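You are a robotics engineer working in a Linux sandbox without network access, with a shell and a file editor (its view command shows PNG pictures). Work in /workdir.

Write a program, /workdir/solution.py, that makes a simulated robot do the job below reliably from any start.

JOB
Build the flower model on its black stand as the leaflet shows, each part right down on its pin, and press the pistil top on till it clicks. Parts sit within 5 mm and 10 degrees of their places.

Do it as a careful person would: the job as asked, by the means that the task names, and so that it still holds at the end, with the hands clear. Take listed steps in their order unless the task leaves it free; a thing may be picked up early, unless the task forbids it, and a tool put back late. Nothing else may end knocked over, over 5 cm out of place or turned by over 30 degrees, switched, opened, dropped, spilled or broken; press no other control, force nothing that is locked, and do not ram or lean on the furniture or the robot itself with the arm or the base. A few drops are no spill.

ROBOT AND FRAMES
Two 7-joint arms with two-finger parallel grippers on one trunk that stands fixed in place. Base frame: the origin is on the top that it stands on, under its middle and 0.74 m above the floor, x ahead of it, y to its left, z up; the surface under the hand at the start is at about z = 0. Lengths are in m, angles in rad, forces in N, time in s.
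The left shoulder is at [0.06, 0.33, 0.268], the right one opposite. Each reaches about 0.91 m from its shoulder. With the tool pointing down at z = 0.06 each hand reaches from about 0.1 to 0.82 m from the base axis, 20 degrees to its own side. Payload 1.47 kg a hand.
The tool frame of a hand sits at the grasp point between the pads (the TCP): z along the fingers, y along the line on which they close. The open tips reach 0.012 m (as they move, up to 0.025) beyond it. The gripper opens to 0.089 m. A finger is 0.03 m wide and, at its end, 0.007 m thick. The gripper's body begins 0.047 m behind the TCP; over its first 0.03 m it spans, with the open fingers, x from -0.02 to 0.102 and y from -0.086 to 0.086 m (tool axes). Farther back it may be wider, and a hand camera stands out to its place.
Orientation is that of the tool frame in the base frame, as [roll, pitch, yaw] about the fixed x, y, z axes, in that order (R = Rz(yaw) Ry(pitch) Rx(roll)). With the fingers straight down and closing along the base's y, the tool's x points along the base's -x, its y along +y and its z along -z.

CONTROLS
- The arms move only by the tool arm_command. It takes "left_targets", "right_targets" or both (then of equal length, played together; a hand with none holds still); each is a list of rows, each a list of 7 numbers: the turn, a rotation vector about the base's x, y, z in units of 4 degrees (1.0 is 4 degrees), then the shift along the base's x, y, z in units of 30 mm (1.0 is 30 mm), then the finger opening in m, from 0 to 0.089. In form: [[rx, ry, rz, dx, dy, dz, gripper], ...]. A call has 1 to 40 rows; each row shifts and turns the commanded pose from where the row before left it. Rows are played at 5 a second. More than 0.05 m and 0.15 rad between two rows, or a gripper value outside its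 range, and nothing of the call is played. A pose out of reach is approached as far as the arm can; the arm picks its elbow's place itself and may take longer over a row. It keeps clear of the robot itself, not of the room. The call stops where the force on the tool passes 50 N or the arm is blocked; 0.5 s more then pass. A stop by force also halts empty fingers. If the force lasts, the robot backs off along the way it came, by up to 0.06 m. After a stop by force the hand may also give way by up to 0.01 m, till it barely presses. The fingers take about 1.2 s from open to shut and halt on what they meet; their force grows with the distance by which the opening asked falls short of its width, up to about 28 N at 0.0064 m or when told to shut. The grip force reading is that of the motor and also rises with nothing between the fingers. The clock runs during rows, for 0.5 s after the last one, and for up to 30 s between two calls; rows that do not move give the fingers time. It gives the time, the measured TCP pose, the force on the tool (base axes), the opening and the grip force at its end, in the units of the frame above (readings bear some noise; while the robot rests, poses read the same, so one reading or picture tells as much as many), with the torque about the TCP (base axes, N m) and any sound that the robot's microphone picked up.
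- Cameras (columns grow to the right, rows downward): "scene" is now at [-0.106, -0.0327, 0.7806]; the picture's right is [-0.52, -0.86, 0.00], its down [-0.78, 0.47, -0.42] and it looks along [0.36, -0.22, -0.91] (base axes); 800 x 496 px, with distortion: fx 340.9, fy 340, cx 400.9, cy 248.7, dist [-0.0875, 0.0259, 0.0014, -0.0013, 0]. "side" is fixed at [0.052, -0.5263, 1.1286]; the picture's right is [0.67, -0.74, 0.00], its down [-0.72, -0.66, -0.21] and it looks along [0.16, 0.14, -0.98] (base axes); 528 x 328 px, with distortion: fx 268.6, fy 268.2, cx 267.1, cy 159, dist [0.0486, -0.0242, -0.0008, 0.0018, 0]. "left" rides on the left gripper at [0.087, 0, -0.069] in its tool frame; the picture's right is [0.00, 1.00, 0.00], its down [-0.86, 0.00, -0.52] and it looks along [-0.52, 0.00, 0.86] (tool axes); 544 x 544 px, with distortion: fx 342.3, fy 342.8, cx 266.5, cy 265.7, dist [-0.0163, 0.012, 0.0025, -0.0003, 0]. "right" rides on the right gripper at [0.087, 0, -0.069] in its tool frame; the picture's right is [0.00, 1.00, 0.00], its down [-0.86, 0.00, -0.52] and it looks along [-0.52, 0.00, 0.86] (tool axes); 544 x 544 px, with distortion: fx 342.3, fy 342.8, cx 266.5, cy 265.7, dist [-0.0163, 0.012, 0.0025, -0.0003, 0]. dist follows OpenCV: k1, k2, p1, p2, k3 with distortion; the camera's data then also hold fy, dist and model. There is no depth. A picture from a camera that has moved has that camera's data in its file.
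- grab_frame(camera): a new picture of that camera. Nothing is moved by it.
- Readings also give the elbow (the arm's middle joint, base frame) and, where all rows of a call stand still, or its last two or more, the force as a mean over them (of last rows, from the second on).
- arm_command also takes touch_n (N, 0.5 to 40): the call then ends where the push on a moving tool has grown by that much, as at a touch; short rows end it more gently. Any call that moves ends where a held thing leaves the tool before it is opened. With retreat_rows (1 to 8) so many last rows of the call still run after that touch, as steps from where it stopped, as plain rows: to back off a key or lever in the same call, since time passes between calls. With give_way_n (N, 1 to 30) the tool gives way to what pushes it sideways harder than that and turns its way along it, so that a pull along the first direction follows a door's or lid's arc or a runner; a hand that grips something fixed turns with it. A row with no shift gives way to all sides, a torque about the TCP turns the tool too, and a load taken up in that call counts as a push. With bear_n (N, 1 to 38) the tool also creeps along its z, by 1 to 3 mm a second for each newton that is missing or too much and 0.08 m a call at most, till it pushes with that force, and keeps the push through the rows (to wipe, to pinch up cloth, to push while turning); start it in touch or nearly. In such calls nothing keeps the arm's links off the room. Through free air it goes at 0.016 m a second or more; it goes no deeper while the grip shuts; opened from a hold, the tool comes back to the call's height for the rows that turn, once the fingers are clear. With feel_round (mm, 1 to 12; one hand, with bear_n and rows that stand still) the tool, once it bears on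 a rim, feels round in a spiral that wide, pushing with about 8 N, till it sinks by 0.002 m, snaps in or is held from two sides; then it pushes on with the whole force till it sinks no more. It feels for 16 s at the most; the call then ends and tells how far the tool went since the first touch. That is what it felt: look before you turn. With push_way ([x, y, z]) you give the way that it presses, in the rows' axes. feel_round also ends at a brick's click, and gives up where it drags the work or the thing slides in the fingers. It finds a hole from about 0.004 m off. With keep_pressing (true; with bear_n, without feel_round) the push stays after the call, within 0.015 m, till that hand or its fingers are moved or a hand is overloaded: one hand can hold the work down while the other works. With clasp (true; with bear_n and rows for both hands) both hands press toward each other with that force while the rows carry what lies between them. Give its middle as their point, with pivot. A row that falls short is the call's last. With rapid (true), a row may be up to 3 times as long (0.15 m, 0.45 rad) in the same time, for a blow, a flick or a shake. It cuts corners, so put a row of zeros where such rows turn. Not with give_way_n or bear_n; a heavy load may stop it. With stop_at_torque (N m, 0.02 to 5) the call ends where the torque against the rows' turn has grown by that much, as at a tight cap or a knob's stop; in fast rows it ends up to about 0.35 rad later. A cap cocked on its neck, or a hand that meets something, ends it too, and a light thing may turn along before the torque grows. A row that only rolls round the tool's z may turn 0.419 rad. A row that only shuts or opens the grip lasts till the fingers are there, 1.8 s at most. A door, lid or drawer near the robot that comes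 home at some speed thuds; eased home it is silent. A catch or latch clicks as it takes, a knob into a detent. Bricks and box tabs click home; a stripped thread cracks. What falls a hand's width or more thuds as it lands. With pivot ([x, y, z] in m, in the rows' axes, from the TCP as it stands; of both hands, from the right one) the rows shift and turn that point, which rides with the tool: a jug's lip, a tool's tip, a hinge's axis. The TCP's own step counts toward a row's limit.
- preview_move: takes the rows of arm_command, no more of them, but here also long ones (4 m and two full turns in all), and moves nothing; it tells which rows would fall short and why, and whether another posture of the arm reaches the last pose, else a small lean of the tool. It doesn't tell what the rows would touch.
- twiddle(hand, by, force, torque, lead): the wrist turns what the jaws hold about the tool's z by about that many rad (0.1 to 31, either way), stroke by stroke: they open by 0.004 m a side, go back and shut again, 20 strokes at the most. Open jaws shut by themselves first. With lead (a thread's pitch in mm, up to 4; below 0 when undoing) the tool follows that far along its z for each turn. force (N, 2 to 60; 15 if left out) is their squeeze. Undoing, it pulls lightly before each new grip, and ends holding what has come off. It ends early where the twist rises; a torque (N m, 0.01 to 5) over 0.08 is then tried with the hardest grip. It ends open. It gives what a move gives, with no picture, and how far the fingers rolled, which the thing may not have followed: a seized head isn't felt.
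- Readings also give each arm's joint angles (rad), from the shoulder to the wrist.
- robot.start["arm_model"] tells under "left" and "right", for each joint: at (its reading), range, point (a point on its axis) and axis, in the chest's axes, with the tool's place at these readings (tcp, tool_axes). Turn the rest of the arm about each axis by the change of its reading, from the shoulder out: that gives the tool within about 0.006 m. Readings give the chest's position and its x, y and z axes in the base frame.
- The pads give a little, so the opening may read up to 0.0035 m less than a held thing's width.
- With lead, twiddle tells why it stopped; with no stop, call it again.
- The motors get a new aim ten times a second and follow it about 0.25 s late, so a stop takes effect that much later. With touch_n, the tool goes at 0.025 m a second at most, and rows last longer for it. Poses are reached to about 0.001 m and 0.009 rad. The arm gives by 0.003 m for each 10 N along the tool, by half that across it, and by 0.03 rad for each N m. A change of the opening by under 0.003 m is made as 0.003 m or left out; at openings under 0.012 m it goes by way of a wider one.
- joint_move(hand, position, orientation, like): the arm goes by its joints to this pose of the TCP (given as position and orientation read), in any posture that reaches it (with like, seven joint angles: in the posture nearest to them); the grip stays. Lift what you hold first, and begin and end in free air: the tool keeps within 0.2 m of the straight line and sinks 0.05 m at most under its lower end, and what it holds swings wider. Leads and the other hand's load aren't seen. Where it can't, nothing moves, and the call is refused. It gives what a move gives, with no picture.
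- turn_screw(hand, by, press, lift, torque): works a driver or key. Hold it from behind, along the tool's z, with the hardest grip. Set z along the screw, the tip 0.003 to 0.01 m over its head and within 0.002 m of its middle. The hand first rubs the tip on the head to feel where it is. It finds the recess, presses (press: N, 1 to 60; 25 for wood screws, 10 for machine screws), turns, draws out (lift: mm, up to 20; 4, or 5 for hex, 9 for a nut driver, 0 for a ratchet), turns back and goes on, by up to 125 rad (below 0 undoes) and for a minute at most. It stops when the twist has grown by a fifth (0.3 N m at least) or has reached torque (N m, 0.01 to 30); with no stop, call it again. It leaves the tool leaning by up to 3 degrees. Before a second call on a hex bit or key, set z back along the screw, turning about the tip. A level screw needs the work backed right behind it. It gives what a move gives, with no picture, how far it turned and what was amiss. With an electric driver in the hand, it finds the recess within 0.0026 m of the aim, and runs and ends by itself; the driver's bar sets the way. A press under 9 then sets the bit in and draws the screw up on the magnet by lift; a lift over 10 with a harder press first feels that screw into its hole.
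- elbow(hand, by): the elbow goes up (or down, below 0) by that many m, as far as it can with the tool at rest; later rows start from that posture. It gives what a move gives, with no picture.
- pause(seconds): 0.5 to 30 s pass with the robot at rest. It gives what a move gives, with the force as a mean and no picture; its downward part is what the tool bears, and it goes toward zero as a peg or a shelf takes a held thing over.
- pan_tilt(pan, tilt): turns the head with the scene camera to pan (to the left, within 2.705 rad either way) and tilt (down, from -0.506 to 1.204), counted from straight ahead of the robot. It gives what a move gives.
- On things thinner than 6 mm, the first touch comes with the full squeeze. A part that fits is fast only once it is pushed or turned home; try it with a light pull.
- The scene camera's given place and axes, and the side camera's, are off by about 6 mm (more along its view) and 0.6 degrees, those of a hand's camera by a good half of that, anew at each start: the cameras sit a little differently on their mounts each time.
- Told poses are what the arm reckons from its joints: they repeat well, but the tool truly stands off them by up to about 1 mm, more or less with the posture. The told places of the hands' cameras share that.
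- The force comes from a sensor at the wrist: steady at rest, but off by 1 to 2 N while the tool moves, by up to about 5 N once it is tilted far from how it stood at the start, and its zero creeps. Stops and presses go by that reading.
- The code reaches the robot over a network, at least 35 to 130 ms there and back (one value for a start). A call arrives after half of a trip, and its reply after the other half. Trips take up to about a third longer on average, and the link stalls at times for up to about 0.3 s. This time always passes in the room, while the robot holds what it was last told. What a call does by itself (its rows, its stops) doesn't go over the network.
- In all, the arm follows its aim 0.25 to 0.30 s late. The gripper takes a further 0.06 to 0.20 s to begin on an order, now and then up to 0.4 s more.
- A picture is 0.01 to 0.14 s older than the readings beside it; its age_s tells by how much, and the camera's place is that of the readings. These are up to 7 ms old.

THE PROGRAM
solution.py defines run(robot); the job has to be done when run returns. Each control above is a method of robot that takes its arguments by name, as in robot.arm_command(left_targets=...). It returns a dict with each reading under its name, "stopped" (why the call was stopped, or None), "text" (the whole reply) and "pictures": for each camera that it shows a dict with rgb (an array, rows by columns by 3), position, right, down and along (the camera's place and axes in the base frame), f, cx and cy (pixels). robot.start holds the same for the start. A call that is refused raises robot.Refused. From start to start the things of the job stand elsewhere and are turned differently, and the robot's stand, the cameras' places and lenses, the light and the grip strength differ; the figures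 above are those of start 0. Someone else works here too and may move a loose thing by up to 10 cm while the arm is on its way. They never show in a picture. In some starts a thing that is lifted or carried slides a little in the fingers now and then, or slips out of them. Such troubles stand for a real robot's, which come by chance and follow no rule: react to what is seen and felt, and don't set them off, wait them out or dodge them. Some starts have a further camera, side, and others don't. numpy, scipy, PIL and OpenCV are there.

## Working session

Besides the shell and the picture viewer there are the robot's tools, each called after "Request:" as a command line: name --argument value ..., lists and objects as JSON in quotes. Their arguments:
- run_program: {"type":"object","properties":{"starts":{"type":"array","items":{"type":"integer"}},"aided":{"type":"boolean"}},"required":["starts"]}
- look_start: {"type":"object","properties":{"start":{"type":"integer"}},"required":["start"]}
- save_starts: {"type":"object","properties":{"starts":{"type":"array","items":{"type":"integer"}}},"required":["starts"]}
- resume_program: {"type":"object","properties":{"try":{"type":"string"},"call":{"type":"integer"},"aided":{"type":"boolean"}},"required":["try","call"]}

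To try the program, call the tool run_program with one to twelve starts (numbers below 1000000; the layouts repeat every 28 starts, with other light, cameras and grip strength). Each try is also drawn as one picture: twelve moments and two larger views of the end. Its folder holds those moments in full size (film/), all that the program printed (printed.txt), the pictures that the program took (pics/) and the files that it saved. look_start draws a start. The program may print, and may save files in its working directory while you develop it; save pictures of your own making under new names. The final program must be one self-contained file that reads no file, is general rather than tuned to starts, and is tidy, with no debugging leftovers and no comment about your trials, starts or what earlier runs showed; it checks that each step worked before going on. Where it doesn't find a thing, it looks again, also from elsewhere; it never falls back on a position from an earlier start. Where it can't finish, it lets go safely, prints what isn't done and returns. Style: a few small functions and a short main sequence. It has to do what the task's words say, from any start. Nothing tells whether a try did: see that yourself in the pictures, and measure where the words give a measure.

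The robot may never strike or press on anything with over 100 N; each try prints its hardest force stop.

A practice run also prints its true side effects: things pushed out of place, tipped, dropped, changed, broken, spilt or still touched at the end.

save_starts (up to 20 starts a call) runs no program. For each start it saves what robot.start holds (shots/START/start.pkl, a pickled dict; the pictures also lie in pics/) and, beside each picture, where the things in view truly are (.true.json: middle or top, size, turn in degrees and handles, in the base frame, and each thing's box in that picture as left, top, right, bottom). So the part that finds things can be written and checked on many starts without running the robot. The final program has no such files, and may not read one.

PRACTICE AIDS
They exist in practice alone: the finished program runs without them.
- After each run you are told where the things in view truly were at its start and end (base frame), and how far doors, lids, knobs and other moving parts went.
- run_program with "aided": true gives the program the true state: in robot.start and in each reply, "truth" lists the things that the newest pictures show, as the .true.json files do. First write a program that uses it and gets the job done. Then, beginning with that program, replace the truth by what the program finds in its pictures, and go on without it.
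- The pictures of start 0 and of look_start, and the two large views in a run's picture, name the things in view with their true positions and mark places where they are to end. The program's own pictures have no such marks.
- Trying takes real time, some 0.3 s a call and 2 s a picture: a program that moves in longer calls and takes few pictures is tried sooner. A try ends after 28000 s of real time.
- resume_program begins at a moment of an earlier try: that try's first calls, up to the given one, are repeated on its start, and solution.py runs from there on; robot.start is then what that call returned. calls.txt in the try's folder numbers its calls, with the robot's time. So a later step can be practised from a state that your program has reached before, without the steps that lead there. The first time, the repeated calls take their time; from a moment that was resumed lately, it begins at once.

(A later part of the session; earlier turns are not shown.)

```bash
cd /workdir && cat src/d_arm.py
```

```text
# ---------------------------------------------------------------- arms

HAND_BALLS = MM * np.array([
    (0, 0, -240, 50), (0, 0, -185, 45), (0, -18, -135, 44), (0, 18, -135, 44), (4, -28, -80, 38),
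    (4, 28, -80, 38), (95, 0, -81, 24), (62, 0, -110, 18), (-40, 0, -105, 26), (0, -62, -58, 28),
    (0, 62, -58, 28), (0, -36, -12, 28), (0, 36, -12, 28), (0, 0, 5, 28)])
WRIST_BALL, HAND_BALL = 11, 15
MARGINS = (0.04, 0.025, 0.025, 0.02)
TRUNK_BALLS = np.array([(0, 0, z, 0.05) for z in np.arange(0.0, 0.7, 0.05)] + [(-0.06, 0, 0.76, 0.13)])


def spin(axis, angles):
    K = np.cross(np.eye(3), axis)
    a = angles[..., None, None]
    return np.eye(3) + np.sin(a) * K + (1 - np.cos(a)) * (K @ K)


def turned(R, v):
    return (R @ v[..., None])[..., 0]


def angle_about(axis, u, v):
    return np.arctan2(np.cross(u, v) @ axis, (u * v).sum(-1) - (u @ axis) * (v @ axis))


def two_angles(first, second, u, v, branch):
    """Turns about two square axes that take u to v; NaN where there are none."""
    a, b = v @ first, u @ second
    with np.errstate(invalid="ignore"):
        c = branch * np.sqrt((u * u).sum(-1) - a * a - b * b)
    mid = a[..., None] * first + b[..., None] * second + c[..., None] * np.cross(first, second)
    return angle_about(first, mid, v), angle_about(second, u, mid)


class Chain:
    """Kinematics of one arm, with balls that cover its links."""

    def __init__(self, start, hand):
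        model, chest = start["arm_model"][hand], np.array(start["chest position"])
        self.at, self.limits = np.array(model["at"]), np.array(model["range"])
        self.points, self.axes = model["point"] + chest, unit(np.array(model["axis"]))
        axes = Rotation.from_matrix(np.transpose(model["tool_axes"])).as_matrix()
        self.tool = pose(axes, model["tcp"] + chest)
        self.shoulder, _, top, elbow, wrist = self.points[:5]
        w, up = self.axes, unit(top - self.shoulder)
        back = w[4] * np.sign(w[4] @ (elbow - wrist))
        balls = [(0, self.shoulder + side * 0.05 * w[1], 0.058) for side in (-1, 1)]
        balls += [(1, self.shoulder + 0.1 * up + side * 0.04 * w[1], 0.052) for side in (-1, 1)]
        balls += [(1, self.shoulder + 0.18 * up, 0.058), (2, self.shoulder + 0.25 * up, 0.055)]
        balls += [(2, elbow + side * 0.045 * w[3], 0.056) for side in (-1, 1)]
        balls += [(3, (wrist + 0.2 * back + elbow) / 2, 0.07), (3, wrist + 0.18 * back, 0.055)]
        balls += [(4, wrist + 0.09 * back, 0.06)]
        balls += [(4, wrist + side * 0.035 * w[5], 0.05) for side in (-1, 1)]
        balls += [(6, apply(self.tool, [ball[:3]])[0], ball[3]) for ball in HAND_BALLS]
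        self.links, self.centres, self.radii = (np.array(column) for column in zip(*balls))

    def frames(self, q):
        """How far each link has moved from the model's posture, for a stack of postures."""
        frames = np.zeros(q.shape + (4, 4))
        for i in range(7):
            R = spin(self.axes[i], q[..., i] - self.at[i])
            step = frames[..., i, :, :]
            step[..., :3, :3], step[..., :3, 3], step[..., 3, 3] = R, self.points[i] - R @ self.points[i], 1
            if i:
                frames[..., i, :, :] = frames[..., i - 1, :, :] @ step
        return frames

    def forward(self, q):
        """Tool poses and ball centres for a stack of postures."""
        frames = self.frames(q)
        links = frames[..., self.links, :3, :]
        return frames[..., 6, :, :] @ self.tool, turned(links[..., :3], self.centres) + links[..., 3]

    def inverse(self, T, samples=48):
        """Postures for a stack of tool poses, by last joint and branch; NaN where none is."""
        w, (shoulder, _, _, elbow, wrist, _, flange) = self.axes, self.points
        d7 = np.linspace(*self.limits[6] * 0.94, samples)[:, None, None] - self.at[6]
        G = (T @ inv(self.tool))[:, None, None, None]
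        R = G[..., :3, :3] @ spin(w[6], -d7)
        centre = G[..., :3, :3] @ flange + G[..., :3, 3] + R @ (wrist - flange)
        reach, fore, upper = shoulder - centre, wrist - elbow, shoulder - elbow
        bend = angle_about(w[3], fore, upper)
        with np.errstate(invalid="ignore"):
            inner = np.arccos((fore @ fore + upper @ upper - norm(reach) ** 2)
                              / (2 * norm(fore) * norm(upper)))
        d4 = bend - np.sign(bend) * inner
        d5, d6 = two_angles(w[4], w[5], turned(np.swapaxes(R, -1, -2), reach),
                            spin(w[3], -d4) @ upper - fore, np.array([[1], [-1]]))
        R = R @ spin(w[5], -d6) @ spin(w[4], -d5) @ spin(w[3], -d4)
        d1, d2 = two_angles(w[0], w[1], w[2], R @ w[2], np.array([1, -1]))
        d3 = angle_about(w[2], w[1], spin(w[1], -d2) @ spin(w[0], -d1) @ R @ w[1])
        q = np.stack(np.broadcast_arrays(d1, d2, d3, d4, d5, d6, d7), -1) + self.at
        middle = self.limits.mean(1)
        q = (q - middle + np.pi) % (2 * np.pi) - np.pi + middle
        return q.reshape(len(T), -1, 7)

    def slack(self, q):
        """How far a posture is from its nearest joint limit or from a stretched elbow."""
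        ends = np.minimum(q - self.limits[:, 0], self.limits[:, 1] - q).min(-1)
        return np.minimum(ends, q[..., 3] - 0.55)


class Arm:
    """One arm: its readings, its commanded pose and its safe ways through the room."""

    def __init__(self, robot, hand, readings):
        self.robot, self.hand, self.readings = robot, hand, readings
        self.chain = Chain(robot.start, hand)
        self.column = np.array([(*self.chain.shoulder[:2], z, 0.054) for z in (0.02, 0.08, 0.14, 0.2)])
        self.aim, self.asked, self.camera = self.tool, WIDE, Camera()
        self.other, self.rest, self.bulk, self.wall = None, None, self.balls(), 0.64
        self.refused, self.part, self.grasp = np.zeros((0, 7)), None, None

    def read(self, name):
        return np.array(self.readings[f"{self.hand}_{name}"])

    @property
    def posture(self):
        return self.read("joint angles")

    @property
    def opening(self):
        return float(self.read("opening"))

    @property
    def tool(self):
        return pose(Rotation.from_euler("xyz", self.read("orientation")).as_matrix(), self.read("position"))

    def call(self, control, **arguments):
        reply = getattr(self.robot, control)(**arguments)
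        self.readings.update(reply)
        return reply

    def move(self, T, opening=None, stride=0.03, **options):
        """Goes straight to a tool pose. Tells whether it got there without a stop."""
        self.asked = self.asked if opening is None else float(np.clip(opening, 0, WIDE))
        way = T[:3, 3] - self.aim[:3, 3]
        swing = Rotation.from_matrix(T[:3, :3] @ self.aim[:3, :3].T).as_rotvec()
        count = int(np.clip(np.ceil(max(norm(way) / stride, norm(swing) / 0.12)), 1, 40))
        row = [*(swing / count / (4 * DEG)).tolist(), *(way / count / 0.03).tolist(), self.asked]
        stopped = self.call("arm_command", **{f"{self.hand}_targets": [row] * count}, **options)["stopped"]
        if stopped:
            share = np.clip((self.tool - self.aim)[:3, 3] @ way / (way @ way + 1e-12), 0, 1)
            T = pose(Rotation.from_rotvec(share * swing).as_matrix() @ self.aim[:3, :3],
                     self.aim[:3, 3] + share * way)
        astray = norm((self.tool - T)[:3, 3]) > 0.006
        if astray: log("  ASTRAY", (self.tool - T)[:3, 3] / MM, self.readings["text"][:300].replace("\n", " | "))  #D
        self.aim = self.tool if astray else T
        return not (stopped or astray)

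    def grip(self, opening):
        if opening != self.asked:
            self.move(self.aim, opening)

    def holds(self):
        """Tells whether something is between the fingers, once they have had time to close."""
        self.call("pause", seconds=1.5)
        return self.opening > 0.001

    @property
    def load(self):
        """Points on what the hand holds, in the tool's frame."""
        return apply(inv(self.grasp.T), self.part.shape.samples[:40]) if self.part else np.zeros((0, 3))

    def picture(self):
        picture = self.call("grab_frame", camera=self.hand)["pictures"][self.hand]
        return View(self.camera, picture, self.read("position"), self.opening)

    def balls(self):
        """Centres and radii of the whole arm as it stands."""
        return np.vstack([np.c_[self.chain.forward(self.posture)[1], self.chain.radii], self.column])

    def clearances(self, q, room, load, with_hand=True):
        """The gaps of each posture to the room, to the rest of the robot, to itself and to refused postures."""
        tool, centres = self.chain.forward(q)
        radii = self.chain.radii
        if with_hand:
            centres = np.concatenate([centres, apply(tool, load)], -2)
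            radii = np.r_[radii, np.full(len(load), 0.012)]

        def gaps(mine, balls):
            apart = norm(centres[:, mine, None] - balls[..., None, :, :3])
            return (apart - radii[mine, None] - balls[..., None, :, 3]).min((1, 2))

        outer = slice(4, None if with_hand else HAND_BALL)
        free = np.minimum(room.query(centres[:, outer], distance_upper_bound=0.15)[0],
                          np.minimum(centres[:, outer, 2], self.wall - centres[:, outer, 0])) - radii[outer]
        upper = np.concatenate([centres[:, :6], np.broadcast_to(radii[:6, None], (len(q), 6, 1))], -1)
        own = np.minimum(gaps(slice(WRIST_BALL, outer.stop), self.column), gaps(slice(WRIST_BALL, None), upper) - 0.005)
        refused = np.abs(q[:, None] - self.refused)[..., 1:6].max(2).min(1, initial=9)
        return np.c_[free.min(1), gaps(outer, np.vstack([TRUNK_BALLS, self.other.bulk + (0, 0, 0, 0.012)])),
                     own + 0.02 * (not with_hand), 0.3 * (refused - 0.1)]

    def postures(self, path, room, load=None):
        """The best posture for the first of some tool poses that also serves the rest, and its cost."""
        q, load = self.chain.inverse(np.array(path)), self.load if load is None else load
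        slack = self.chain.slack(q).min(0)
        fit = (slack > 0.08) & (np.abs(np.diff(q, axis=0)).max((0, 2), initial=0) < 1.5)
        q, slack = q[:, fit], slack[fit]
        elbow = self.chain.forward(q[0])[1][:, 6:8, 2].mean(1) - self.chain.shoulder[2]
        travel = np.abs(q[0] - self.posture) @ [1, 1, 0.6, 1, 0.8, 0.6, 0.3]
        costs = (0.12 * travel + 3 * np.maximum(0.35 - slack, 0) + 5 * np.maximum(0.24 - elbow, 0)
                 + 0.15 * np.abs(q[0, :, 2]))
        best = None, np.inf
        for some in np.split(costs.argsort(), [8, 32]):
            if len(some) and costs[some[0]] < best[1] - 0.2:
                gap = np.min([self.clearances(each[some], room, load, not i) for i, each in enumerate(q)], axis=(0, 2))
                totals = np.where(gap > 0.008, costs[some] + 30 * np.maximum(0.035 - gap, 0), np.inf)
                if totals.min() < best[1]:
                    best = q[0, some[totals.argmin()]], totals.min()
        return best

    def route(self, goal, room):
        """Postures between which straight joint moves lead clear from here to the goal."""
        ends, random, load = np.array([self.posture, goal]), np.random.default_rng(len(self.refused)), self.load
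        least = self.clearances(ends, room, load) - 0.003

        def toward(a, b, growth):
            """The farthest free posture on the way from a to b; the margins grow away from the ends."""
            steps = np.linspace(a, b, 2 + int(np.abs(b - a).max() / 0.05))
            margins = (least + growth * np.abs(steps[:, None] - ends).max(2, keepdims=True)).min(1)
            blocked = (self.clearances(steps, room, load) < np.minimum(margins, MARGINS)).any(1)
            return steps[max(0, blocked.argmax() - 3)] if blocked.any() else b

        trees, via = [[[ends[0]]], [[ends[1]]]], ends[0]
        for attempt in range(1500):
            growth = max(0.01, 0.06 / (1 + attempt / 80))
            for tree in trees[::-1 if attempt % 2 else 1]:
                branch = min(tree, key=lambda branch: norm(branch[-1] - via))
                via = toward(branch[-1], via, growth)
                tree.append(branch + [via])
            if np.array_equal(trees[0][-1][-1], trees[1][-1][-1]):
                break
            stray = random.normal(0, 1, 7) * random.random() * min(1, 0.3 + attempt / 100)
            via = np.clip(ends[0] + random.random() * (ends[1] - ends[0]) + stray, *(self.chain.limits + (0.15, -0.15)).T)
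        else:
            self.refused = np.vstack([self.refused, goal])
            raise Trouble(f"no free way for the {self.hand} arm")
        way, short = trees[0][-1] + trees[1][-1][-2::-1], [0]
        while short[-1] < len(way) - 1:
            short.append(next((i for i in range(len(way) - 1, short[-1] + 1, -1)
                               if toward(way[short[-1]], way[i], growth) is way[i]), short[-1] + 1))
        return [way[i] for i in short]

    def pieces(self, start, goal):
        """The ends of the pieces of a straight joint move, each short enough to keep the tool near a line."""
        places = self.chain.forward(np.linspace(start, goal, 15))[0][:, :3, 3]
        off_line = norm(places - np.linspace(places[0], places[-1], 15)).max()
        if off_line > 0.12 or places[:, 2].min() < min(places[0, 2], places[-1, 2]) - 0.025:
            return self.pieces(start, (start + goal) / 2) + self.pieces((start + goal) / 2, goal)
        return [goal]

    def swing(self, start, goal):
        """Moves by the joints, in shorter steps if a long one is refused. Tells whether it came to that posture."""
        T = self.chain.forward(goal)[0]
        try:
            self.call("joint_move", hand=self.hand, position=T[:3, 3].tolist(), like=goal.tolist(),
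                      orientation=Rotation.from_matrix(T[:3, :3]).as_euler("xyz").tolist())
        except self.robot.Refused:
            if np.abs(goal - start).max() > 0.12:
                return self.swing(start, (start + goal) / 2) and self.swing((start + goal) / 2, goal)
            self.refused = np.vstack([self.refused, goal])
            log("  BLACKLIST", np.round(goal, 2).tolist())  #D
            return False
        self.aim = T if norm((self.tool - T)[:3, 3]) < 0.006 else self.tool
        if self.aim is not T:
            raise Lost(f"the {self.hand} arm was stopped on its way")
        if np.abs(self.posture - goal).max() > 0.25: log("  DEVIATION", np.round(self.posture - goal, 2).tolist(), np.round(goal, 2).tolist())  #D
        return np.abs(self.posture - goal).max() < 0.3

    def travel(self, goal, room):
        """Goes through free air to a posture."""
        for _ in range(6):
            way = self.route(goal, room)
            way = way[:1] + [posture for start, end in pairwise(way) for posture in self.pieces(start, end)]
            all(self.swing(start, end) for start, end in pairwise(way))
            if np.allclose(self.aim, self.chain.forward(goal)[0]):
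                return
            if self.clearances(goal[None], room, self.load).min() < 0:
                break
        raise Trouble(f"the {self.hand} arm doesn't take that way")
```

```bash
cd /workdir && cat src/c_wsearch.py; cat dev/fake.py; cat dev/v.py
```

```text
# ---------------------------------------------------------------- finding things

COLOURS = {"petal": "pink", "stamen": "yellow", "leaf": "green", "sepal": "green", "pistil": "green",
           "cup": "green", "core": "pale"}
USUAL_TILT = {"petal": 42, "stamen": 5, "leaf": 85, "sepal": 90, "pistil": 112, "cup": 25, "core": 100}
FLAT = (0.01, 0.01, 0.0005, 0.002, 0.002, 0.2)
LEVEL = (0.01, 0.01, 0.01, 0.001, 0.001, 0.3)
NEARLY = (0.002, 0.002, 0.001, 0.02, 0.02, 0.05)
CELL = 0.004
TABLE = grid(np.arange(-0.06, 0.68, CELL), np.arange(-1.05, 0.8, CELL), [0]).reshape(185, -1, 3)


def colour_field(views, points, colours, known=()):
    """How well the pictures agree that points have one of the colours: from -1 (not) to 1."""
    total, count, points = np.zeros(points.shape[:-1]), 0.5, points.astype(np.float32)
    for view in views:
        rating = (2 * np.max([view.colours[name] for name in colours], axis=0) - 1) * view.free
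        for thing in known:
            for solid in thing.shape.solids if "board" not in thing.kind else ():
                corners = apply(inv(view.T) @ thing.T, solid[0])
                if corners[:, 2].min() > 0.02:
                    outline = cv2.convexHull(view.pixels(corners).round().astype(np.int32))
                    cv2.fillConvexPoly(rating, outline, 0)
                    cv2.polylines(rating, [outline], True, 0, 2)
        values = sample(np.dstack([rating, view.free]), view.project(points))
        total, count = total + values[..., 0], count + values[..., 1]
    return (total / count).astype(np.float32)


def circle(radius, x=0, y=0):
    a = np.arange(24) * np.pi / 12
    return np.c_[x + radius * np.cos(a), y + radius * np.sin(a)]


def rectangle(x0, x1, y0, y1):
    return np.array([(x0, y0), (x1, y0), (x1, y1), (x0, y1)])


def stand_out(image, outline, yaw=0.0, width=3):
    """How much an outline (mm), set on each cell of a top view, differs from what is around it."""
    cells = apply(turn("z", yaw), np.c_[outline, 0 * outline[:, 0]])[:, 1::-1] * MM / CELL
    half = int(np.abs(cells).max()) + width + 2
    inside = cv2.fillConvexPoly(np.zeros((2 * half + 1,) * 2, np.uint8), (16 * (cells + half)).astype(np.int32), 1, shift=4)
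    brush = cv2.getStructuringElement(cv2.MORPH_ELLIPSE, (2 * width + 1,) * 2)
    inner, outer = inside - cv2.erode(inside, brush), cv2.dilate(inside, brush) - inside
    return cv2.filter2D(image, -1, inner / inner.sum() - outer / outer.sum(), borderType=cv2.BORDER_CONSTANT)


def locate(views, marks, allowed, yaws=(0,), known=()):
    """Where on the table some marks (colours, height, outline) show best."""
    tops = [colour_field(views, TABLE + (0, 0, z * MM), colours, known) for colours, z, _ in marks]
    scores = np.array([sum(stand_out(top, mark[2], yaw * DEG) for top, mark in zip(tops, marks)) for yaw in yaws])
    k, i, j = np.unravel_index(np.where(allowed, scores, -9).argmax(), scores.shape)
    return pose(p=TABLE[i, j]) @ turn("z", yaws[k] * DEG)


def find_stand(views, seated, before=None):
    """The pose of the stand, which may bear some parts already and is turned much as it was before."""
    shape = SHAPES["stand"]
    T = locate(views, [(["green"], 72, circle(71)), (["green", "dark"], 18, circle(100))], True)
    T = T if before is None else pose(before[:3, :3], T[:3, 3])
    whole = Shape(shape.solids + [placed(part.seat, solid) for part in seated for solid in part.shape.solids], 0.02)
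    sight = Sight(best_views(views, T[:3, 3] + (0, 0, 0.07), 4))
    T = max((sight.fit(whole, T @ turn("z", yaw * DEG), (5, 3, 2), FLAT) for yaw in range(-36, 36, 9)),
            key=lambda T: sight.support(whole, T))
    if before is None:
        sight = Sight(best_views(views, T[:3, 3], 8), [Thing("stand", T @ shift(z=-0.002))])
        pins = Shape([placed(seat, FLAT_PIN) for seat in SEATS["leaf"]])
        T = max((T @ turn("z", yaw * DEG) for yaw in range(0, 360, 72)), key=lambda T: sight.support(pins, T))
    return Sight(sight.views).fit(whole, T, (2, 1.5), FLAT)


def find_furnishings(views, stand):
    """The things around the stand that must be left alone."""
    ahead, left = np.moveaxis(TABLE[..., :2] - stand.T[:2, 3], -1, 0)
    board = [(["board"], 10, rectangle(-119, 119, -126, 126))]
    spices = [(["green"], 85, circle(9, -32, 0)), (["yellow"], 85, circle(9, -32, -58)),
              (["dark"], 15, circle(9, -102, 75)), (["dark"], 105, circle(7, 35, 0))]
    found = {}
    for kind, marks, allowed, yaws in (
            ("left board", board, (left > 0.2) & (left < 0.4), range(-16, 17, 2)),
            ("right board", board, (left < -0.2) & (left > -0.4), range(-16, 17, 2)),
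            ("leaflet", [(["pale"], 8, rectangle(0, 200, -210, 210))], (ahead > 0.08) & (abs(left) < 0.2), range(-10, 11)),
            ("spices", spices, abs(left) > 0.3, [0])):
        T = locate(views, marks, allowed, yaws, [stand])
        if kind != "spices":
            T = Sight(best_views(views, T[:3, 3], 6), [stand]).fit(SHAPES[kind], T, (5, 3, 2), FLAT)
        found[kind] = Thing(kind, T)
    return found


def pale_samples(kind):
    """Which of a part's surface samples are cream and not of its main colour."""
    x, _, z = SHAPES[kind].samples.T
    return {"petal": x < 0.042, "stamen": z < 0.044}.get(kind, x > 1)


def attitudes(kind):
    """Rotations that cover all ways in which a part may lie."""
    if kind in BLADED:
        tilts = [(k * 2.39996, np.arccos(1 - k / 54.5)) for k in range(110)]
    else:
        tilts = [(0, tilt * DEG) for tilt in ((0, 90) if kind == "core" else (0, 70, 80, 90, 98, 110, 180))]
    angles = [(*tilt, yaw * DEG) for tilt in tilts for yaw in range(0, 360, 15 if kind in BLADED or tilt[1] else 360)]
    return Rotation.from_euler("zyz", angles).as_matrix()


def likelihood(kind, R):
    return np.where(R[..., 2, 2] > np.cos(USUAL_TILT[kind] * DEG), 1, 0.8)


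def guesses(kind, views, spot, known, count):
    """The resting poses near a spot that cover most of a part's colours in the pictures."""
    shape, pale, step, random = SHAPES[kind], pale_samples(kind), 0.0025, np.random.default_rng(0)
    anchor = shape.samples[~pale].mean(0)
    reach = norm(shape.vertices - anchor).max() + 0.022
    cells = grid(*np.array([np.arange(-reach, reach, step)] * 2) + spot[:2, None], np.arange(0, 0.1, step))
    size = np.r_[np.full(2, len(np.arange(-reach, reach, step))), 40]
    strides = np.array([size[1] * size[2], size[2], 1])
    field = np.concatenate([colour_field(views, cells, [colour], known) for colour in [COLOURS[kind], "pale"][:1 + pale.any()]])
    looks = unit(np.array([view.T[:3, 3] for view in views]) - spot)

    def rate(R, places, samples, offsets=np.zeros((1, 3))):
        across = np.swapaxes(R, 1, 2)
        points = (shape.samples[:samples] - anchor) @ across + places[:, None] - cells[0]
        shown = np.maximum(shape.sample_normals[:samples] @ across @ looks.T, 0).mean(-1).astype(np.float32)
        index = np.clip((points / step).round().astype(int), 0, size - 1) @ strides + len(cells) * pale[:samples]
        return np.array([(field.take(index + jump, mode="clip") * shown).mean(1)
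                         for jump in (offsets / step).round().astype(int) @ strides]) * likelihood(kind, R)

    def resting(R):
        return -((shape.vertices - anchor) @ R[:, 2].T).min(0)

    R = attitudes(kind)
    places = np.c_[np.tile(spot[:2], (len(R), 1)), resting(R)]
    offsets = grid(np.arange(-3, 4) * 0.005, np.arange(-3, 4) * 0.005, [0, BOARD_TOP])
    scores = rate(R, places, 80, offsets)
    places, scores = places + offsets[scores.argmax(0)], scores.max(0)
    marks = ((shape.samples[:20] * (1 if kind in BLADED else (0, 0, 1))) - anchor) @ np.swapaxes(R, 1, 2) + places[:, None]
    found, least = [], max(0, 0.5 * scores.max())
    while len(found) < count and scores.max() > least:
        i = scores.argmax()
        scores[norm(marks - marks[i]).mean(1) < 0.2 * shape.radius] = -1
        best, place = R[i], places[i]
        for scale in (1, 0.7, 0.4):
            steps = random.normal(0, scale, (100, 6)) * (np.arange(100) > 0)[:, None]
            turns, moved = Rotation.from_rotvec(0.1 * steps[:, 3:]).as_matrix() @ best, place + 0.002 * steps[:, :3]
            moved[:, 2] = np.clip(moved[:, 2], resting(turns), resting(turns) + BOARD_TOP)
            k = rate(turns, moved, 250)[0].argmax()
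            best, place = turns[k], moved[k]
        found.append(pose(best, place) @ pose(p=-anchor))
    return found


def colour_share(thing, sight, offset=-1.5):
    """How much a part's colours show along its outline, some pixels outside or inside it."""
    values = [0.0]
    for view, cover in zip(sight.views, sight.covers):
        _, pixels, normals = view.outline(thing.shape, thing.T, cover, creases=False)
        colour = view.colours[COLOURS[thing.kind]] + pale_samples(thing.kind).any() * view.colours["pale"]
        values += list(sample(colour, pixels + offset * normals))
    return np.mean(values)


def rating(thing, sight):
    """How well a part's edges and colours agree with the pictures, from 0 to 1."""
    contrast = colour_share(thing, sight) - colour_share(thing, sight, 4)
    return sight.support(thing.shape, thing.T) * (0.5 * ramp(contrast, 0, 0.15) + 0.5 * ramp(contrast, 0, 0.7))


def levelled(T):
    """The pose without its tilt, or with its axis level if it lies."""
    axis = T[:3, 2]
    aim = np.array([0, 0, np.sign(axis[2])]) if abs(axis[2]) > 0.7 else unit(axis * (1, 1, 0))
    return pose(Rotation.align_vectors(aim, axis)[0].as_matrix() @ T[:3, :3], T[:3, 3])


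def refine(kind, sight, T, base):
    """A part fitted from a first guess, with its rating as `worth`. It has to lie on the table or on `base`."""
    shape = SHAPES[kind]
    fits = [(Thing(kind, sight.fit(shape, T)), 1)]
    if kind in ("cup", "core"):
        middle = pose(p=shape.centre)
        fits.append((Thing(kind, sight.fit(shape, levelled(T @ middle) @ inv(middle), spread=LEVEL)), 1.15))
    for thing, bonus in fits:
        lowest = thing.points[:, 2].min()
        aloft = min(lowest - BOARD_TOP, base.query(thing.points[::8])[0].min()) if lowest > 0.013 else 0
        thing.worth = (bonus * rating(thing, sight) * likelihood(kind, thing.T)
                       * ramp(lowest, -0.008, -0.002) * ramp(aloft, 0.02, 0.003))
    return max((thing for thing, _ in fits), key=lambda thing: thing.worth)


def find_part(kind, views, spot, known, hints=()):
    """The best fit of a part that lies near a spot."""
    near = [thing for thing in known if norm(thing.centre - spot) < thing.shape.radius + 0.12]
    sight = Sight(best_views(views, spot), near)
    starts = list(hints) + (guesses(kind, sight.views, spot, near, 7) if sight.views else [])
    base = cKDTree(np.vstack([[spot * (1, 1, 0)]] + [thing.points[::4] for thing in near if thing.kind not in SEATS]))
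    return max((refine(kind, sight, T, base) for T in starts), key=lambda thing: thing.worth, default=Thing(kind, pose(p=spot)))


def find_parts(views, known, wanted):
    """Finds as many as it can of the wanted parts (a list of kinds), the likeliest spots first."""
    found, spots = [], TABLE.reshape(-1, 3) + (0, 0, 0.02)
    for colour, heights, radius in (("pink", range(20, 62, 7), 27), ("yellow", (8, 18, 60, 66), 7),
                                    ("green", range(8, 45, 5), 14), ("pale", (14, 22, 32), 10)):
        kinds, offers = [kind for kind in wanted if COLOURS[kind] == colour], []
        if not kinds:
            continue
        tops = [colour_field(views, TABLE + (0, 0, z * MM), [colour], known + found) for z in heights]
        if radius > 10:
            lure = 1.5 * cv2.GaussianBlur(ramp(np.max(tops, axis=0), 0, 0.6), (0, 0), radius / 10).ravel()
        else:
            lure = np.max([np.minimum(stand_out(top, circle(radius), width=1 + radius // 5), 1.5 * top + 0.7)
                           for top in tops], axis=0).ravel()
        for _ in range(len(kinds) + 10):
            sure = [thing for thing in offers if thing.worth > 0.35]
            if lure.max() < 0.3 or all([thing.kind for thing in sure].count(k) >= kinds.count(k) for k in kinds):
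                break
            spot = spots[lure.argmax()]
            lure[norm(spots - spot) < 0.018] = 0
            thing = max((find_part(kind, views, spot, known + found + sure) for kind in sorted(set(kinds))),
                        key=lambda thing: thing.worth)
            if thing.worth > 0.2:
                offers.append(thing)
            if thing.worth > 0.35:
                lure[cKDTree(thing.points[:, :2]).query(spots[:, :2], distance_upper_bound=0.01)[0] < 1] = 0
        for thing in sorted(offers, key=lambda thing: -thing.worth):
            if thing.kind in kinds and not any(overlap(thing, other) for other in found):
                found.append(thing)
                kinds.remove(thing.kind)
    return found


def overlap(one, other):
    return (cKDTree(other.points).query(one.points, distance_upper_bound=0.004)[0] < 1).mean() > 0.25
from lib import *
class Fake:
    class Refused(Exception): pass
    def __init__(s,n): s.start=pickle.load(open(f'/workdir/shots/{n}/start.pkl','rb'))
def cell(s,parts=True):
    c=Cell(Fake(s))
    for h,(m,w) in pickle.load(open(f'/workdir/my/cal{s}.pkl','rb')).items():
        a=c.arms[h=='right']; a.camera.mount,a.camera.wood=m,w
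    c.things=[Thing(*x) for f in ('furn','parts')[:1+parts] for x in pickle.load(open(f'/workdir/my/{f}{s}.pkl','rb'))]
    c.stand=c.things[0]
    room=c.room()
    for a in c.arms: a.wall=c.things[3].points[:,0].max()+0.055
    for arm in c.arms[::-1]+c.arms:
        place=np.array([0.12,0.7*np.sign(arm.chain.shoulder[1]),0.38])
        q,_=min((arm.postures([pose(p=place)@pointing_down(h)],room) for h in np.arange(8)*np.pi/4),key=lambda f:f[1])
        if q is not None: arm.readings[arm.hand+'_joint angles']=q; arm.bulk=arm.balls()
    return c
exec(open('/workdir/dev/xlog.py').read().split("_call, _picture")[0]); exec("def snapshot"+open('/workdir/dev/xlog.py').read().split("def snapshot")[1].split("def call(")[0])
def log(*a): print(*a)
class Run:
    """a logged try: r=Run('015_start4'); r.view(111); r.cell(111)"""
    def __init__(s,name):
        s.dir=f'/workdir/runs/{name}'; s.n=int(name.split('start')[1]); s.recs={}
        with open(s.dir+'/views.pkl','rb') as f:
            while True:
                try: d=pickle.load(f); s.recs[d['call']]=d
                except EOFError: break
        s.files=dict(zip(sorted(s.recs),[f for f in sorted(glob.glob(s.dir+'/pics/*.png')) if not os.path.basename(f).startswith('000')]))
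    def view(s,k):
        d=s.recs[k]; cam=Camera(); h=d['hand']; cam.mount,cam.wood=s.recs[max(s.recs)]['arms'][h][:2]
        v=View(cam,dict(d['pic'],rgb=cv2.imread(s.files[k])[:,:,::-1].copy()),d[h+'_position'],d[h+'_opening']); v.name=f'v{k}'; v.d=d; v.side=h; return v
    def cell(s,k):
        k=min(j for j in s.recs if j>=k); d=s.recs[k]
        f=Fake.__new__(Fake); f.start=pickle.load(open(s.dir+'/start.pkl','rb')) if os.path.exists(s.dir+'/start.pkl') else Fake(s.n).start
        c=Cell(f); restore(c,d); c.arms[0].readings.update({a:b for a,b in d.items() if a.startswith(('left','right'))})
        for a in c.arms: a.aim=a.tool
        return c
    def draw(s,k,kinds=None,things=None):
        v=s.view(k); c=s.cell(k); im=v.rgb[:,:,::-1].copy()
        for t in things or [t for t in c.things+[a.part for a in c.arms if a.part] if kinds is None or t.kind in kinds]:
            for a in v.outline(t.shape,t.T,v.hand)[1][::2]: cv2.circle(im,tuple((a*16).round().astype(int)),10,(255,255,0),-1,cv2.LINE_AA,4)
        im=im[::-1,::-1].copy(); cv2.putText(im,v.name,(3,14),0,0.5,(255,0,0),1); return im
import lib
lib.log,lib.fmt,lib.tiltof,lib.describe,lib.state=log,fmt,tiltof,describe,state
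"""v.py run k k k [kinds=..] -> my/v.png"""
from fake import *
r=Run(sys.argv[1]); ks=[int(a) for a in sys.argv[2:] if a.isdigit()]
kinds=next((a[6:].split(',') for a in sys.argv if a.startswith('kinds=')),[])
ims=[cv2.resize(r.draw(min(j for j in r.recs if j>=k),kinds or ['none']),(400,400),interpolation=cv2.INTER_AREA) for k in ks]
sheet(ims,min(4,len(ims)),'/workdir/my/v.png')
```

```bash
cd /workdir && cat dev/lib.py | head -60; grep -n "core" -A0 runs/021_start0/log.txt | head -3; awk '$1>=400 && $1<=545' runs/021_start0/log.txt | cut -c1-170
```

```text
"""loads src/*.py into this module + helpers for offline work"""
import glob,pickle,json,time,sys,os
for _f in sorted(glob.glob('/workdir/src/[a-z]_*.py')): exec(compile(open(_f).read(),_f,'exec'))
np.set_printoptions(suppress=True,precision=2,linewidth=160)
def loadview(f,cams,hand=None):
    d=pickle.load(open(f,'rb')); h=hand or d.get('hand','right')
    v=View(cams[h],d['pic'],d[h+'_position'],d[h+'_opening']); v.name=f.split('/')[-1][:-4]; v.side=h; v.d=d; return v
def survey(s):
    d=glob.glob(f'/workdir/runs/01[01]_start{s}')[0]; cams={'left':Camera(),'right':Camera()}
    c=f'/workdir/my/cal{s}.pkl'
    if os.path.exists(c):
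        for h,(m,w) in pickle.load(open(c,'rb')).items(): cams[h].mount,cams[h].wood=m,w
    views=[loadview(f,cams) for f in sorted(glob.glob(d+'/survey_*.pkl'))]
    if not os.path.exists(c):
        for h in cams: cams[h].calibrate([v for v in views if v.side==h])
        pickle.dump({h:(k.mount,k.wood) for h,k in cams.items()},open(c,'wb'))
    return views,cams
def mosaic(views,z=0.01,res=0.001,xr=(-0.05,0.68),yr=(-1.0,0.7),nearest=False):
    xs=np.arange(xr[1],xr[0],-res); ys=np.arange(yr[1],yr[0],-res); P=grid(xs,ys,[z]); st=[];ds=[]
    for v in views:
        uv=v.project(P); ok=sample(v.free,uv)>0
        c=sample(v.rgb,uv).astype(np.float32); c[~ok]=np.nan; st.append(c.astype(np.float16)); ds.append(np.where(ok,norm(P[:,:2]-v.T[:2,3]),9))
    if nearest: m=np.array(st)[np.argmin(ds,0),np.arange(len(P))]
    else:
        import warnings; warnings.simplefilter('ignore'); m=np.nanmean(np.array(st,np.float32),0)
    return np.nan_to_num(m).reshape(len(xs),len(ys),3).astype(np.uint8)[...,::-1].copy()
def sheet(ims,cols,out):
    H=max(i.shape[0] for i in ims);W=max(i.shape[1] for i in ims); rows=(len(ims)+cols-1)//cols
    m=np.zeros((rows*H,cols*W,3),np.uint8)
    for k,i in enumerate(ims): m[k//cols*H:k//cols*H+i.shape[0],k%cols*W:k%cols*W+i.shape[1]]=i
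    cv2.imwrite(out,m)
def crop(v,p,r,size=240,pts=(),label=None):
    X=apply(inv(v.T),[p]); uv=v.pixels(X)[0]; R=r/X[0,2]*342
    M=np.array([[-2*R/size,0,uv[0]+R],[0,-2*R/size,uv[1]+R]])
    im=cv2.warpAffine(v.rgb[:,:,::-1].copy(),M,(size,size),flags=cv2.INTER_CUBIC|cv2.WARP_INVERSE_MAP).copy()
    for k,q in enumerate(pts):
        for a in (uv+R-q)*size/(2*R): cv2.circle(im,tuple((a*16).round().astype(int)),12,[(255,255,0),(255,0,255),(0,0,255)][k%3],-1,cv2.LINE_AA,4)
    cv2.putText(im,label or getattr(v,'name',''),(3,12),0,0.42,(255,0,0),1); return im
def truth(s):
    return json.load(open(f'/workdir/shots/{s}/pics/000_scene.true.json'))
def show(thing,views,others=(),n=3,size=200,label=None,r=None):
    s=Sight(best_views(views,thing.centre,n),others)
    return [crop(v,thing.centre,r or thing.shape.radius*1.15+0.005,size,[v.outline(thing.shape,thing.T,c)[1]],label) for v,c in zip(s.views,s.covers)]
def tilt(T): return np.degrees(np.arccos(np.clip(T[2,2],-1,1)))
def yaw(T): return np.degrees(np.arctan2(T[1,0]-T[0,1],T[0,0]+T[1,1]))
VERBOSE=0
191:396 880 core direct [0.13, -0.41, 0.01] r w19+11 tip[-4, 0, 18] lean 12/12 to [0.37, -0.26]
192:406 919   inspect core 2 0.46 moved [-1.3  0.7 -1.8] tilt 0
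--
406 919   inspect core 2 0.46 moved [-1.3  0.7 -1.8] tilt 0
406 919   plan r w19+11 tip[-9, 0, 14] lean 0/0 to [0.37, -0.26]
408 944   DEVIATION [-0.37, 0.51, -0.09, -0.49, -2.86, -2.16, 2.9] [-0.87, -1.08, -0.08, 2.23, 0.91, 0.88, -1.97]
409 946   DEVIATION [-1.37, -0.05, 0.67, -0.1, 0.32, -0.34, 0.66] [-0.99, -0.53, -0.25, 1.98, -0.74, -1.17, 0.04]
415 960   ASTRAY [ 5.7 -6.8  7.1] clock: 959.5 | left_position: [0.1225, 0.7003, 0.3806] | left_orientation: [-3.14, 0.007, -0.789] | left_ft_force: [-0.2, -0.2, 0.8] | l
416 960   ASTRAY [ 5.8 -6.8  7.1] clock: 960.5 | left_position: [0.1225, 0.7003, 0.3806] | left_orientation: [-3.14, 0.007, -0.789] | left_ft_force: [-0.3, -0.2, 0.6] | l
417 962 TROUBLE something is in the way to a core
417 962 core direct [0.13, -0.41, 0.01] r w19+11 tip[4, 0, 18] lean 12/12 to [0.37, -0.26]
424 1004   inspect core 2 0.52 moved [-0.5  0.2 -0.4] tilt 0
424 1004   plan r w19+11 tip[12, 0, 17] lean 0/0 to [0.37, -0.26]
427 1039   ASTRAY [ 3.8 -3.7  4.6] clock: 1038.6 | left_position: [0.1225, 0.7003, 0.3806] | left_orientation: [-3.14, 0.007, -0.789] | left_ft_force: [0.0, -0.4, 0.9] | 
428 1040   ASTRAY [ 3.8 -3.7  4.6] clock: 1039.6 | left_position: [0.1225, 0.7003, 0.3806] | left_orientation: [-3.14, 0.007, -0.789] | left_ft_force: [-0.1, -0.3, 0.6] |
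429 1041 TROUBLE something is in the way to a core
429 1041 core direct [0.13, -0.41, 0.01] r w19+11 tip[-10, 0, 21] lean 24/24 to [0.37, -0.26]
437 1080   inspect core 2 0.49 moved [1.1 0.4 0.6] tilt 0
437 1080   plan r w19+11 tip[-10, 0, 21] lean 24/24 to [0.37, -0.26]
439 1114   DEVIATION [0.55, -0.0, -0.55, -0.0, 0.01, 0.01, -0.0] [-2.14, 0.02, 0.85, 2.04, 1.44, -0.38, -0.96]
444 1126   before 0.41 0.88 [-0.5 0.4 -0.5][1. -0.1 0.1] v444
446 1131   ASTRAY [ 6.2  0.4 14.3] clock: 1130.6 | left_position: [0.1223, 0.7005, 0.3806] | left_orientation: [-3.14, 0.007, -0.789] | left_ft_force: [0.1, -0.4, 0.8] | 
448 1134 TROUBLE the fingers met something at a core
448 1134 core direct [0.13, -0.41, 0.01] r w19+11 tip[-10, 0, 21] lean 25/24 to [0.37, -0.26]
454 1173   inspect core 2 0.45 moved [-1.1 -0.5 -0.1] tilt 0
462 1193   inspect core 4 0.47 moved [ 0.3 -0.4  0.8] tilt 0
462 1193   plan r w19+11 tip[-10, 0, 21] lean 24/24 to [0.37, -0.26]
466 1216   before 0.41 0.93 [-0.3 -0.  0. ][-0.2 0.6 -0.4] v466
468 1221   ASTRAY [ -1.2 -11.4  23.3] clock: 1220.7 | left_position: [0.1223, 0.7005, 0.3806] | left_orientation: [-3.14, 0.007, -0.789] | left_ft_force: [0.1, -0.3, 0.9]
470 1224 TROUBLE the fingers met something at a core
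470 1224 core direct [0.13, -0.41, 0.01] r w19+11 tip[-10, 0, 21] lean 25/24 to [0.37, -0.26]
479 1254   inspect core 2 0.47 moved [0.1 0.5 0.5] tilt 0
479 1254   plan r w19+11 tip[-10, 0, 21] lean 24/24 to [0.37, -0.26]
481 1276   DEVIATION [-1.13, 0.21, 0.16, -0.06, 0.72, 0.86, -0.26] [-0.73, -1.16, -0.26, 2.19, 0.87, 0.82, -1.79]
487 1289   before 0.47 0.86 [0.6 -0.4 -1. ][-0.7 0.3 -0.3] v487
489 1294   ASTRAY [-0.7 -4.7 10. ] clock: 1294.0 | left_position: [0.1223, 0.7005, 0.3806] | left_orientation: [-3.14, 0.007, -0.789] | left_ft_force: [0.2, -0.5, 0.8] | 
491 1298 TROUBLE the fingers met something at a core
491 1298 core direct [0.13, -0.41, 0.01] r w19+11 tip[10, 0, 21] lean 24/24 to [0.37, -0.26]
499 1326   inspect core 2 0.44 moved [-0.5  0.2  0. ] tilt 0
506 1339   inspect core 4 0.5 moved [-0.1  0.1  0. ] tilt 0
506 1339   plan r w19+11 tip[-12, 0, 25] lean 36/36 to [0.37, -0.26]
512 1378   before 0.59 0.73 [-0.2 -0.3 -0.1][0. 0.7 0.9] v512
514 1382   ASTRAY [10.5  3.5 15.3] clock: 1381.8 | left_position: [0.1222, 0.7003, 0.3806] | left_orientation: [-3.14, 0.007, -0.789] | left_ft_force: [0.2, 0.0, 0.7] | l
516 1385 TROUBLE the fingers met something at a core
516 1385 core direct [0.13, -0.41, 0.01] r w19+11 tip[-12, 0, 25] lean 36/36 to [0.37, -0.26]
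525 1428   DEVIATION [0.28, -0.0, -0.28, 0.0, 0.01, -0.0, -0.01] [-1.83, 0.06, 0.33, 2.56, 0.13, 1.43, 2.38]
526 1428   inspect core 2 0.53 moved [-0.7  0.3  0.4] tilt 0
526 1428   plan r w19+11 tip[-12, 0, 25] lean 36/36 to [0.37, -0.26]
530 1456   before 0.5 0.74 [0.4 0.2 -0.7][0.2 0.7 -0.4] v530
533 1463   grip 19.0 open 20.1 F[ 2.  -1.2 -0.1] 
536 1468   held 0.43 [0.9 -0.  0.3][-0.4 -1.7 0. ] open 20.1 v536
536 1468   SLID? 0.5 [-0. -0. -0.1][-0.3 -2.1 -8.9] 132
538 1480   held 0.48 [0.1 -0.9 -0. ][-1. -0.1 -0.1] open 20.1 v538
538 1480   stand 0.4 121 [1.2 -0.4 1.4][0.  0. -0.3]
538 1480   to core [0. 0.] lean 38
540 1485   held 0.52 [0.1 -0. -0. ][0. -0.1 0. ] open 20.1 v540
540 1485   stand 0.37 230 [1.2 0.2 0.2][0.  0.1 -0.1]
540 1485   try [0. 0.]
544 1497   slid 2.1 off [ 0.5 -0. ] open 20.1 F[ 2.2 -1.7  0. ] stop
545 1497   stand 0.32 255 [0.8 0. 0.1][-0. -0. 0.]
545 1497   on pin 0.27 [-0. -0.3 0.2][0.1 -1.8 -0.1] v545
```

```bash
cd /workdir && awk '$1>=1020 && $1<=1160' runs/021_start6/log.txt | cut -c1-130
```

```text
1021 2092   inspect petal 2 0.69 moved [ 0.1 -0.1 -0.3] tilt 2
1021 2092   plan r w79+11 tip[57, 0, 30] lean 2/0 to [0.27, -0.42]
1024 2100   before 0.73 0.98 [0.4 -0.1 -0.2][-0. -0.3 0.1] v1024
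1027 2108   grip 78.6 open 77.3 F[1.9 0.6 0.7] 
1030 2113   held 0.62 [-0.2 -0.2 -0.5][0.2 0. 0.1] open 77.3 v1030
1035 2123   held 0.54 [-0.7 -0.1 1.4][-0.2 1.1 -0.1] open 77.3 v1035
1035 2123   stand 0.46 149 [-0.2 0.5 -0.7][0.1 -0.  0.3]
1035 2123   to petal [-40. -29.] lean 0
1037 2129   held 0.53 [-0.1 -0.1 0.3][-0.1 0.3 0.2] open 77.3 v1037
1037 2129   stand 0.47 94 [-0.2 0.3 -0.1][0.1 0. 0.2]
1037 2129   try [0. 0.]
1041 2139   slid 1.2 off [-0.8 -0.4] open 77.3 F[-0.8 -0.5 -0.1] stop
1042 2139   stand 0.39 71 [0.4 0.3 0. ][0.1 -0. -0.2]
1042 2139   on pin 0.52 [-0.3 0.3 2.8][0.2 1.6 -0.1] v1042
1046 2146   stand 0.48 109 [-0.4 0. -0.4][0.1 -0.  0.2]
1046 2146   on pin 0.65 [-0.5 -0.1 3.1][-0.4 3.5 -0.1] v1045
1052 2160   stand 0.57 248 [0.7 0. -1.7][0.  0. -0.2]
1055 2170   press right 4.4 open 0.0 F[-0.6 -0.4 -0.1] stop lean 24
1057 2172 TROUBLE the petal isn't down on its pin
1057 2172 petal aside [0.24, -0.45, 0.11] r w79+11 tip[48, 0, 38] lean 0/32 to [-0.01, -0.59]
1062 2181   inspect petal 2 0.62 moved [-0.7 -1.1  0.2] tilt 3
1062 2181   plan r w79+11 tip[48, 0, 38] lean 3/32 to [-0.01, -0.59]
1065 2189   before 0.69 0.84 [0.1 0. 0.2][-0.1 0.4 -0.2] v1065
1068 2196   grip 78.6 open 77.3 F[-0.8 -0.5  0. ] 
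1071 2200   held 0.54 [-0.1 -0.4 0.2][-0.3 0.1 0.2] open 77.3 v1071
1073 2203   REFUSED joint_move 0.74
1077 2209   held 0.59 [0.4 0.1 -1. ][0.4 -0.8 -0.1] open 77.3 v1077
1077 2209   stand 0.0 0 [0. 0. 0.][0. 0. -0.]
1079 2218   down [0.7 -0.  0.1][-0.2 0.1 0. ] open 77.3 F[-0.3 -1.3  0.5] 
1082 2224 petal direct [0.04, -0.59, 0.01] r w79+11 tip[59, 0, 38] lean 8/24 to [0.27, -0.42]
1088 2232   inspect petal 2 0.66 moved [ 0.   0.2 -0.7] tilt 32
1088 2232   plan r w79+11 tip[45, 0, 38] lean 32/0 to [0.33, -0.44]
1091 2239   before 0.7 0.91 [-0.3 0.2 0.1][0.2 0.3 0.1] v1091
1094 2246   grip 78.6 open 77.5 F[-0.7 -0.6  0.3] 
1097 2251   held 0.6 [-1. -0.  0.2][0.6 1. 0.4] open 77.5 v1097
1099 2254   REFUSED joint_move 0.81
1101 2256   REFUSED joint_move 0.41
1105 2262   held 0.49 [-0.5 -0.1 1.3][-0.4 1.1 0. ] open 77.5 v1105
1105 2262   stand 0.5 162 [-0.6 -0.1 -0.2][0.1 -0. -0. ]
1105 2262   to petal [-40. -29.] lean 1
1107 2267   held 0.5 [0.2 -0.1 -0.6][-0.1 -0.5 0.1] open 77.5 v1107
1107 2267   stand 0.45 125 [-0.4 -0. -0. ][0.2 -0. -0.1]
1107 2267   try [0. 0.]
1111 2277   slid 1.0 off [-1.4 -0.8] open 77.5 F[-1.3 -0.9 -0.2] stop
1112 2277   stand 0.47 116 [-0.5 -0.1 0. ][0.1 -0.  0.1]
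1112 2277   on pin 0.47 [-0.1 -0.  2.2][0.  1.4 -0.2] v1112
1116 2285   stand 0.45 134 [0.3 0.1 -0.1][0.1 -0.  0.1]
1116 2285   on pin 0.66 [-0.2 -0.  2.4][-0.6 3.1 -0.3] v1115
1119 2289   stand 0.56 248 [0.4 0.1 -1.5][0.1 0. 0.1]
1122 2299   press right 4.2 open 0.0 F[-0.9 -0.4 -0.1] stop lean 24
1124 2303 TROUBLE the petal isn't down on its pin
1124 2303 petal direct [0.24, -0.45, 0.11] r w79+11 tip[57, 0, 30] lean 0/0 to [0.27, -0.42]
1129 2313   inspect petal 2 0.62 moved [-0.8 -0.6 -0. ] tilt 3
1129 2313   plan r w79+11 tip[57, 0, 30] lean 3/0 to [0.27, -0.42]
1132 2320   before 0.68 0.8 [0.3 -0. -0.1][0.  0.1 -0. ] v1132
1135 2327   grip 78.6 open 77.3 F[-0.8 -0.4  0.4] 
1138 2332   held 0.53 [-0.4 -0.8 2.1][-0.2 1.2 0.4] open 77.3 v1138
1140 2334   held 0.52 [-0.1 0.  0.1][-0.  0.1 -0. ] open 77.3 v1140
1140 2334   stand 0.45 139 [-0.7 0.1 -0.6][0.1 -0.  0.2]
1140 2334   to petal [-40. -29.] lean 1
1142 2339   held 0.53 [0.1 -0.1 -0. ][-0.1 0.1 0.2] open 77.3 v1142
1142 2339   stand 0.44 94 [-0.4 -0.4 -0.1][0.1 0. -0.1]
1142 2339   try [0. 0.]
1146 2349   slid 1.3 off [-1.1 -0.5] open 77.3 F[-1.4 -0.3  0.3] stop
1147 2349   stand 0.4 72 [-0.1 0.4 0. ][0.1 -0.  0. ]
1147 2349   on pin 0.52 [-0.5 0.  3.2][-0.1 2. -0.1] v1147
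1151 2356   stand 0.47 111 [0.2 -0.1 0.1][0.1 -0.  0. ]
1151 2356   on pin 0.65 [-0.4 0.  2.9][-0.3 3.6 0.2] v1150
1155 2362   stand 0.57 246 [0.3 0.1 -1.6][0.1 0. -0.1]
1158 2372   press right 4.6 open 0.0 F[-0.5 -0.3 -0.2] stop lean 24
1160 2374 TROUBLE the petal isn't down on its pin
1160 2374 petal direct [0.24, -0.45, 0.11] r w79+11 tip[57, 0, 30] lean 0/0 to [0.27, -0.42]
```

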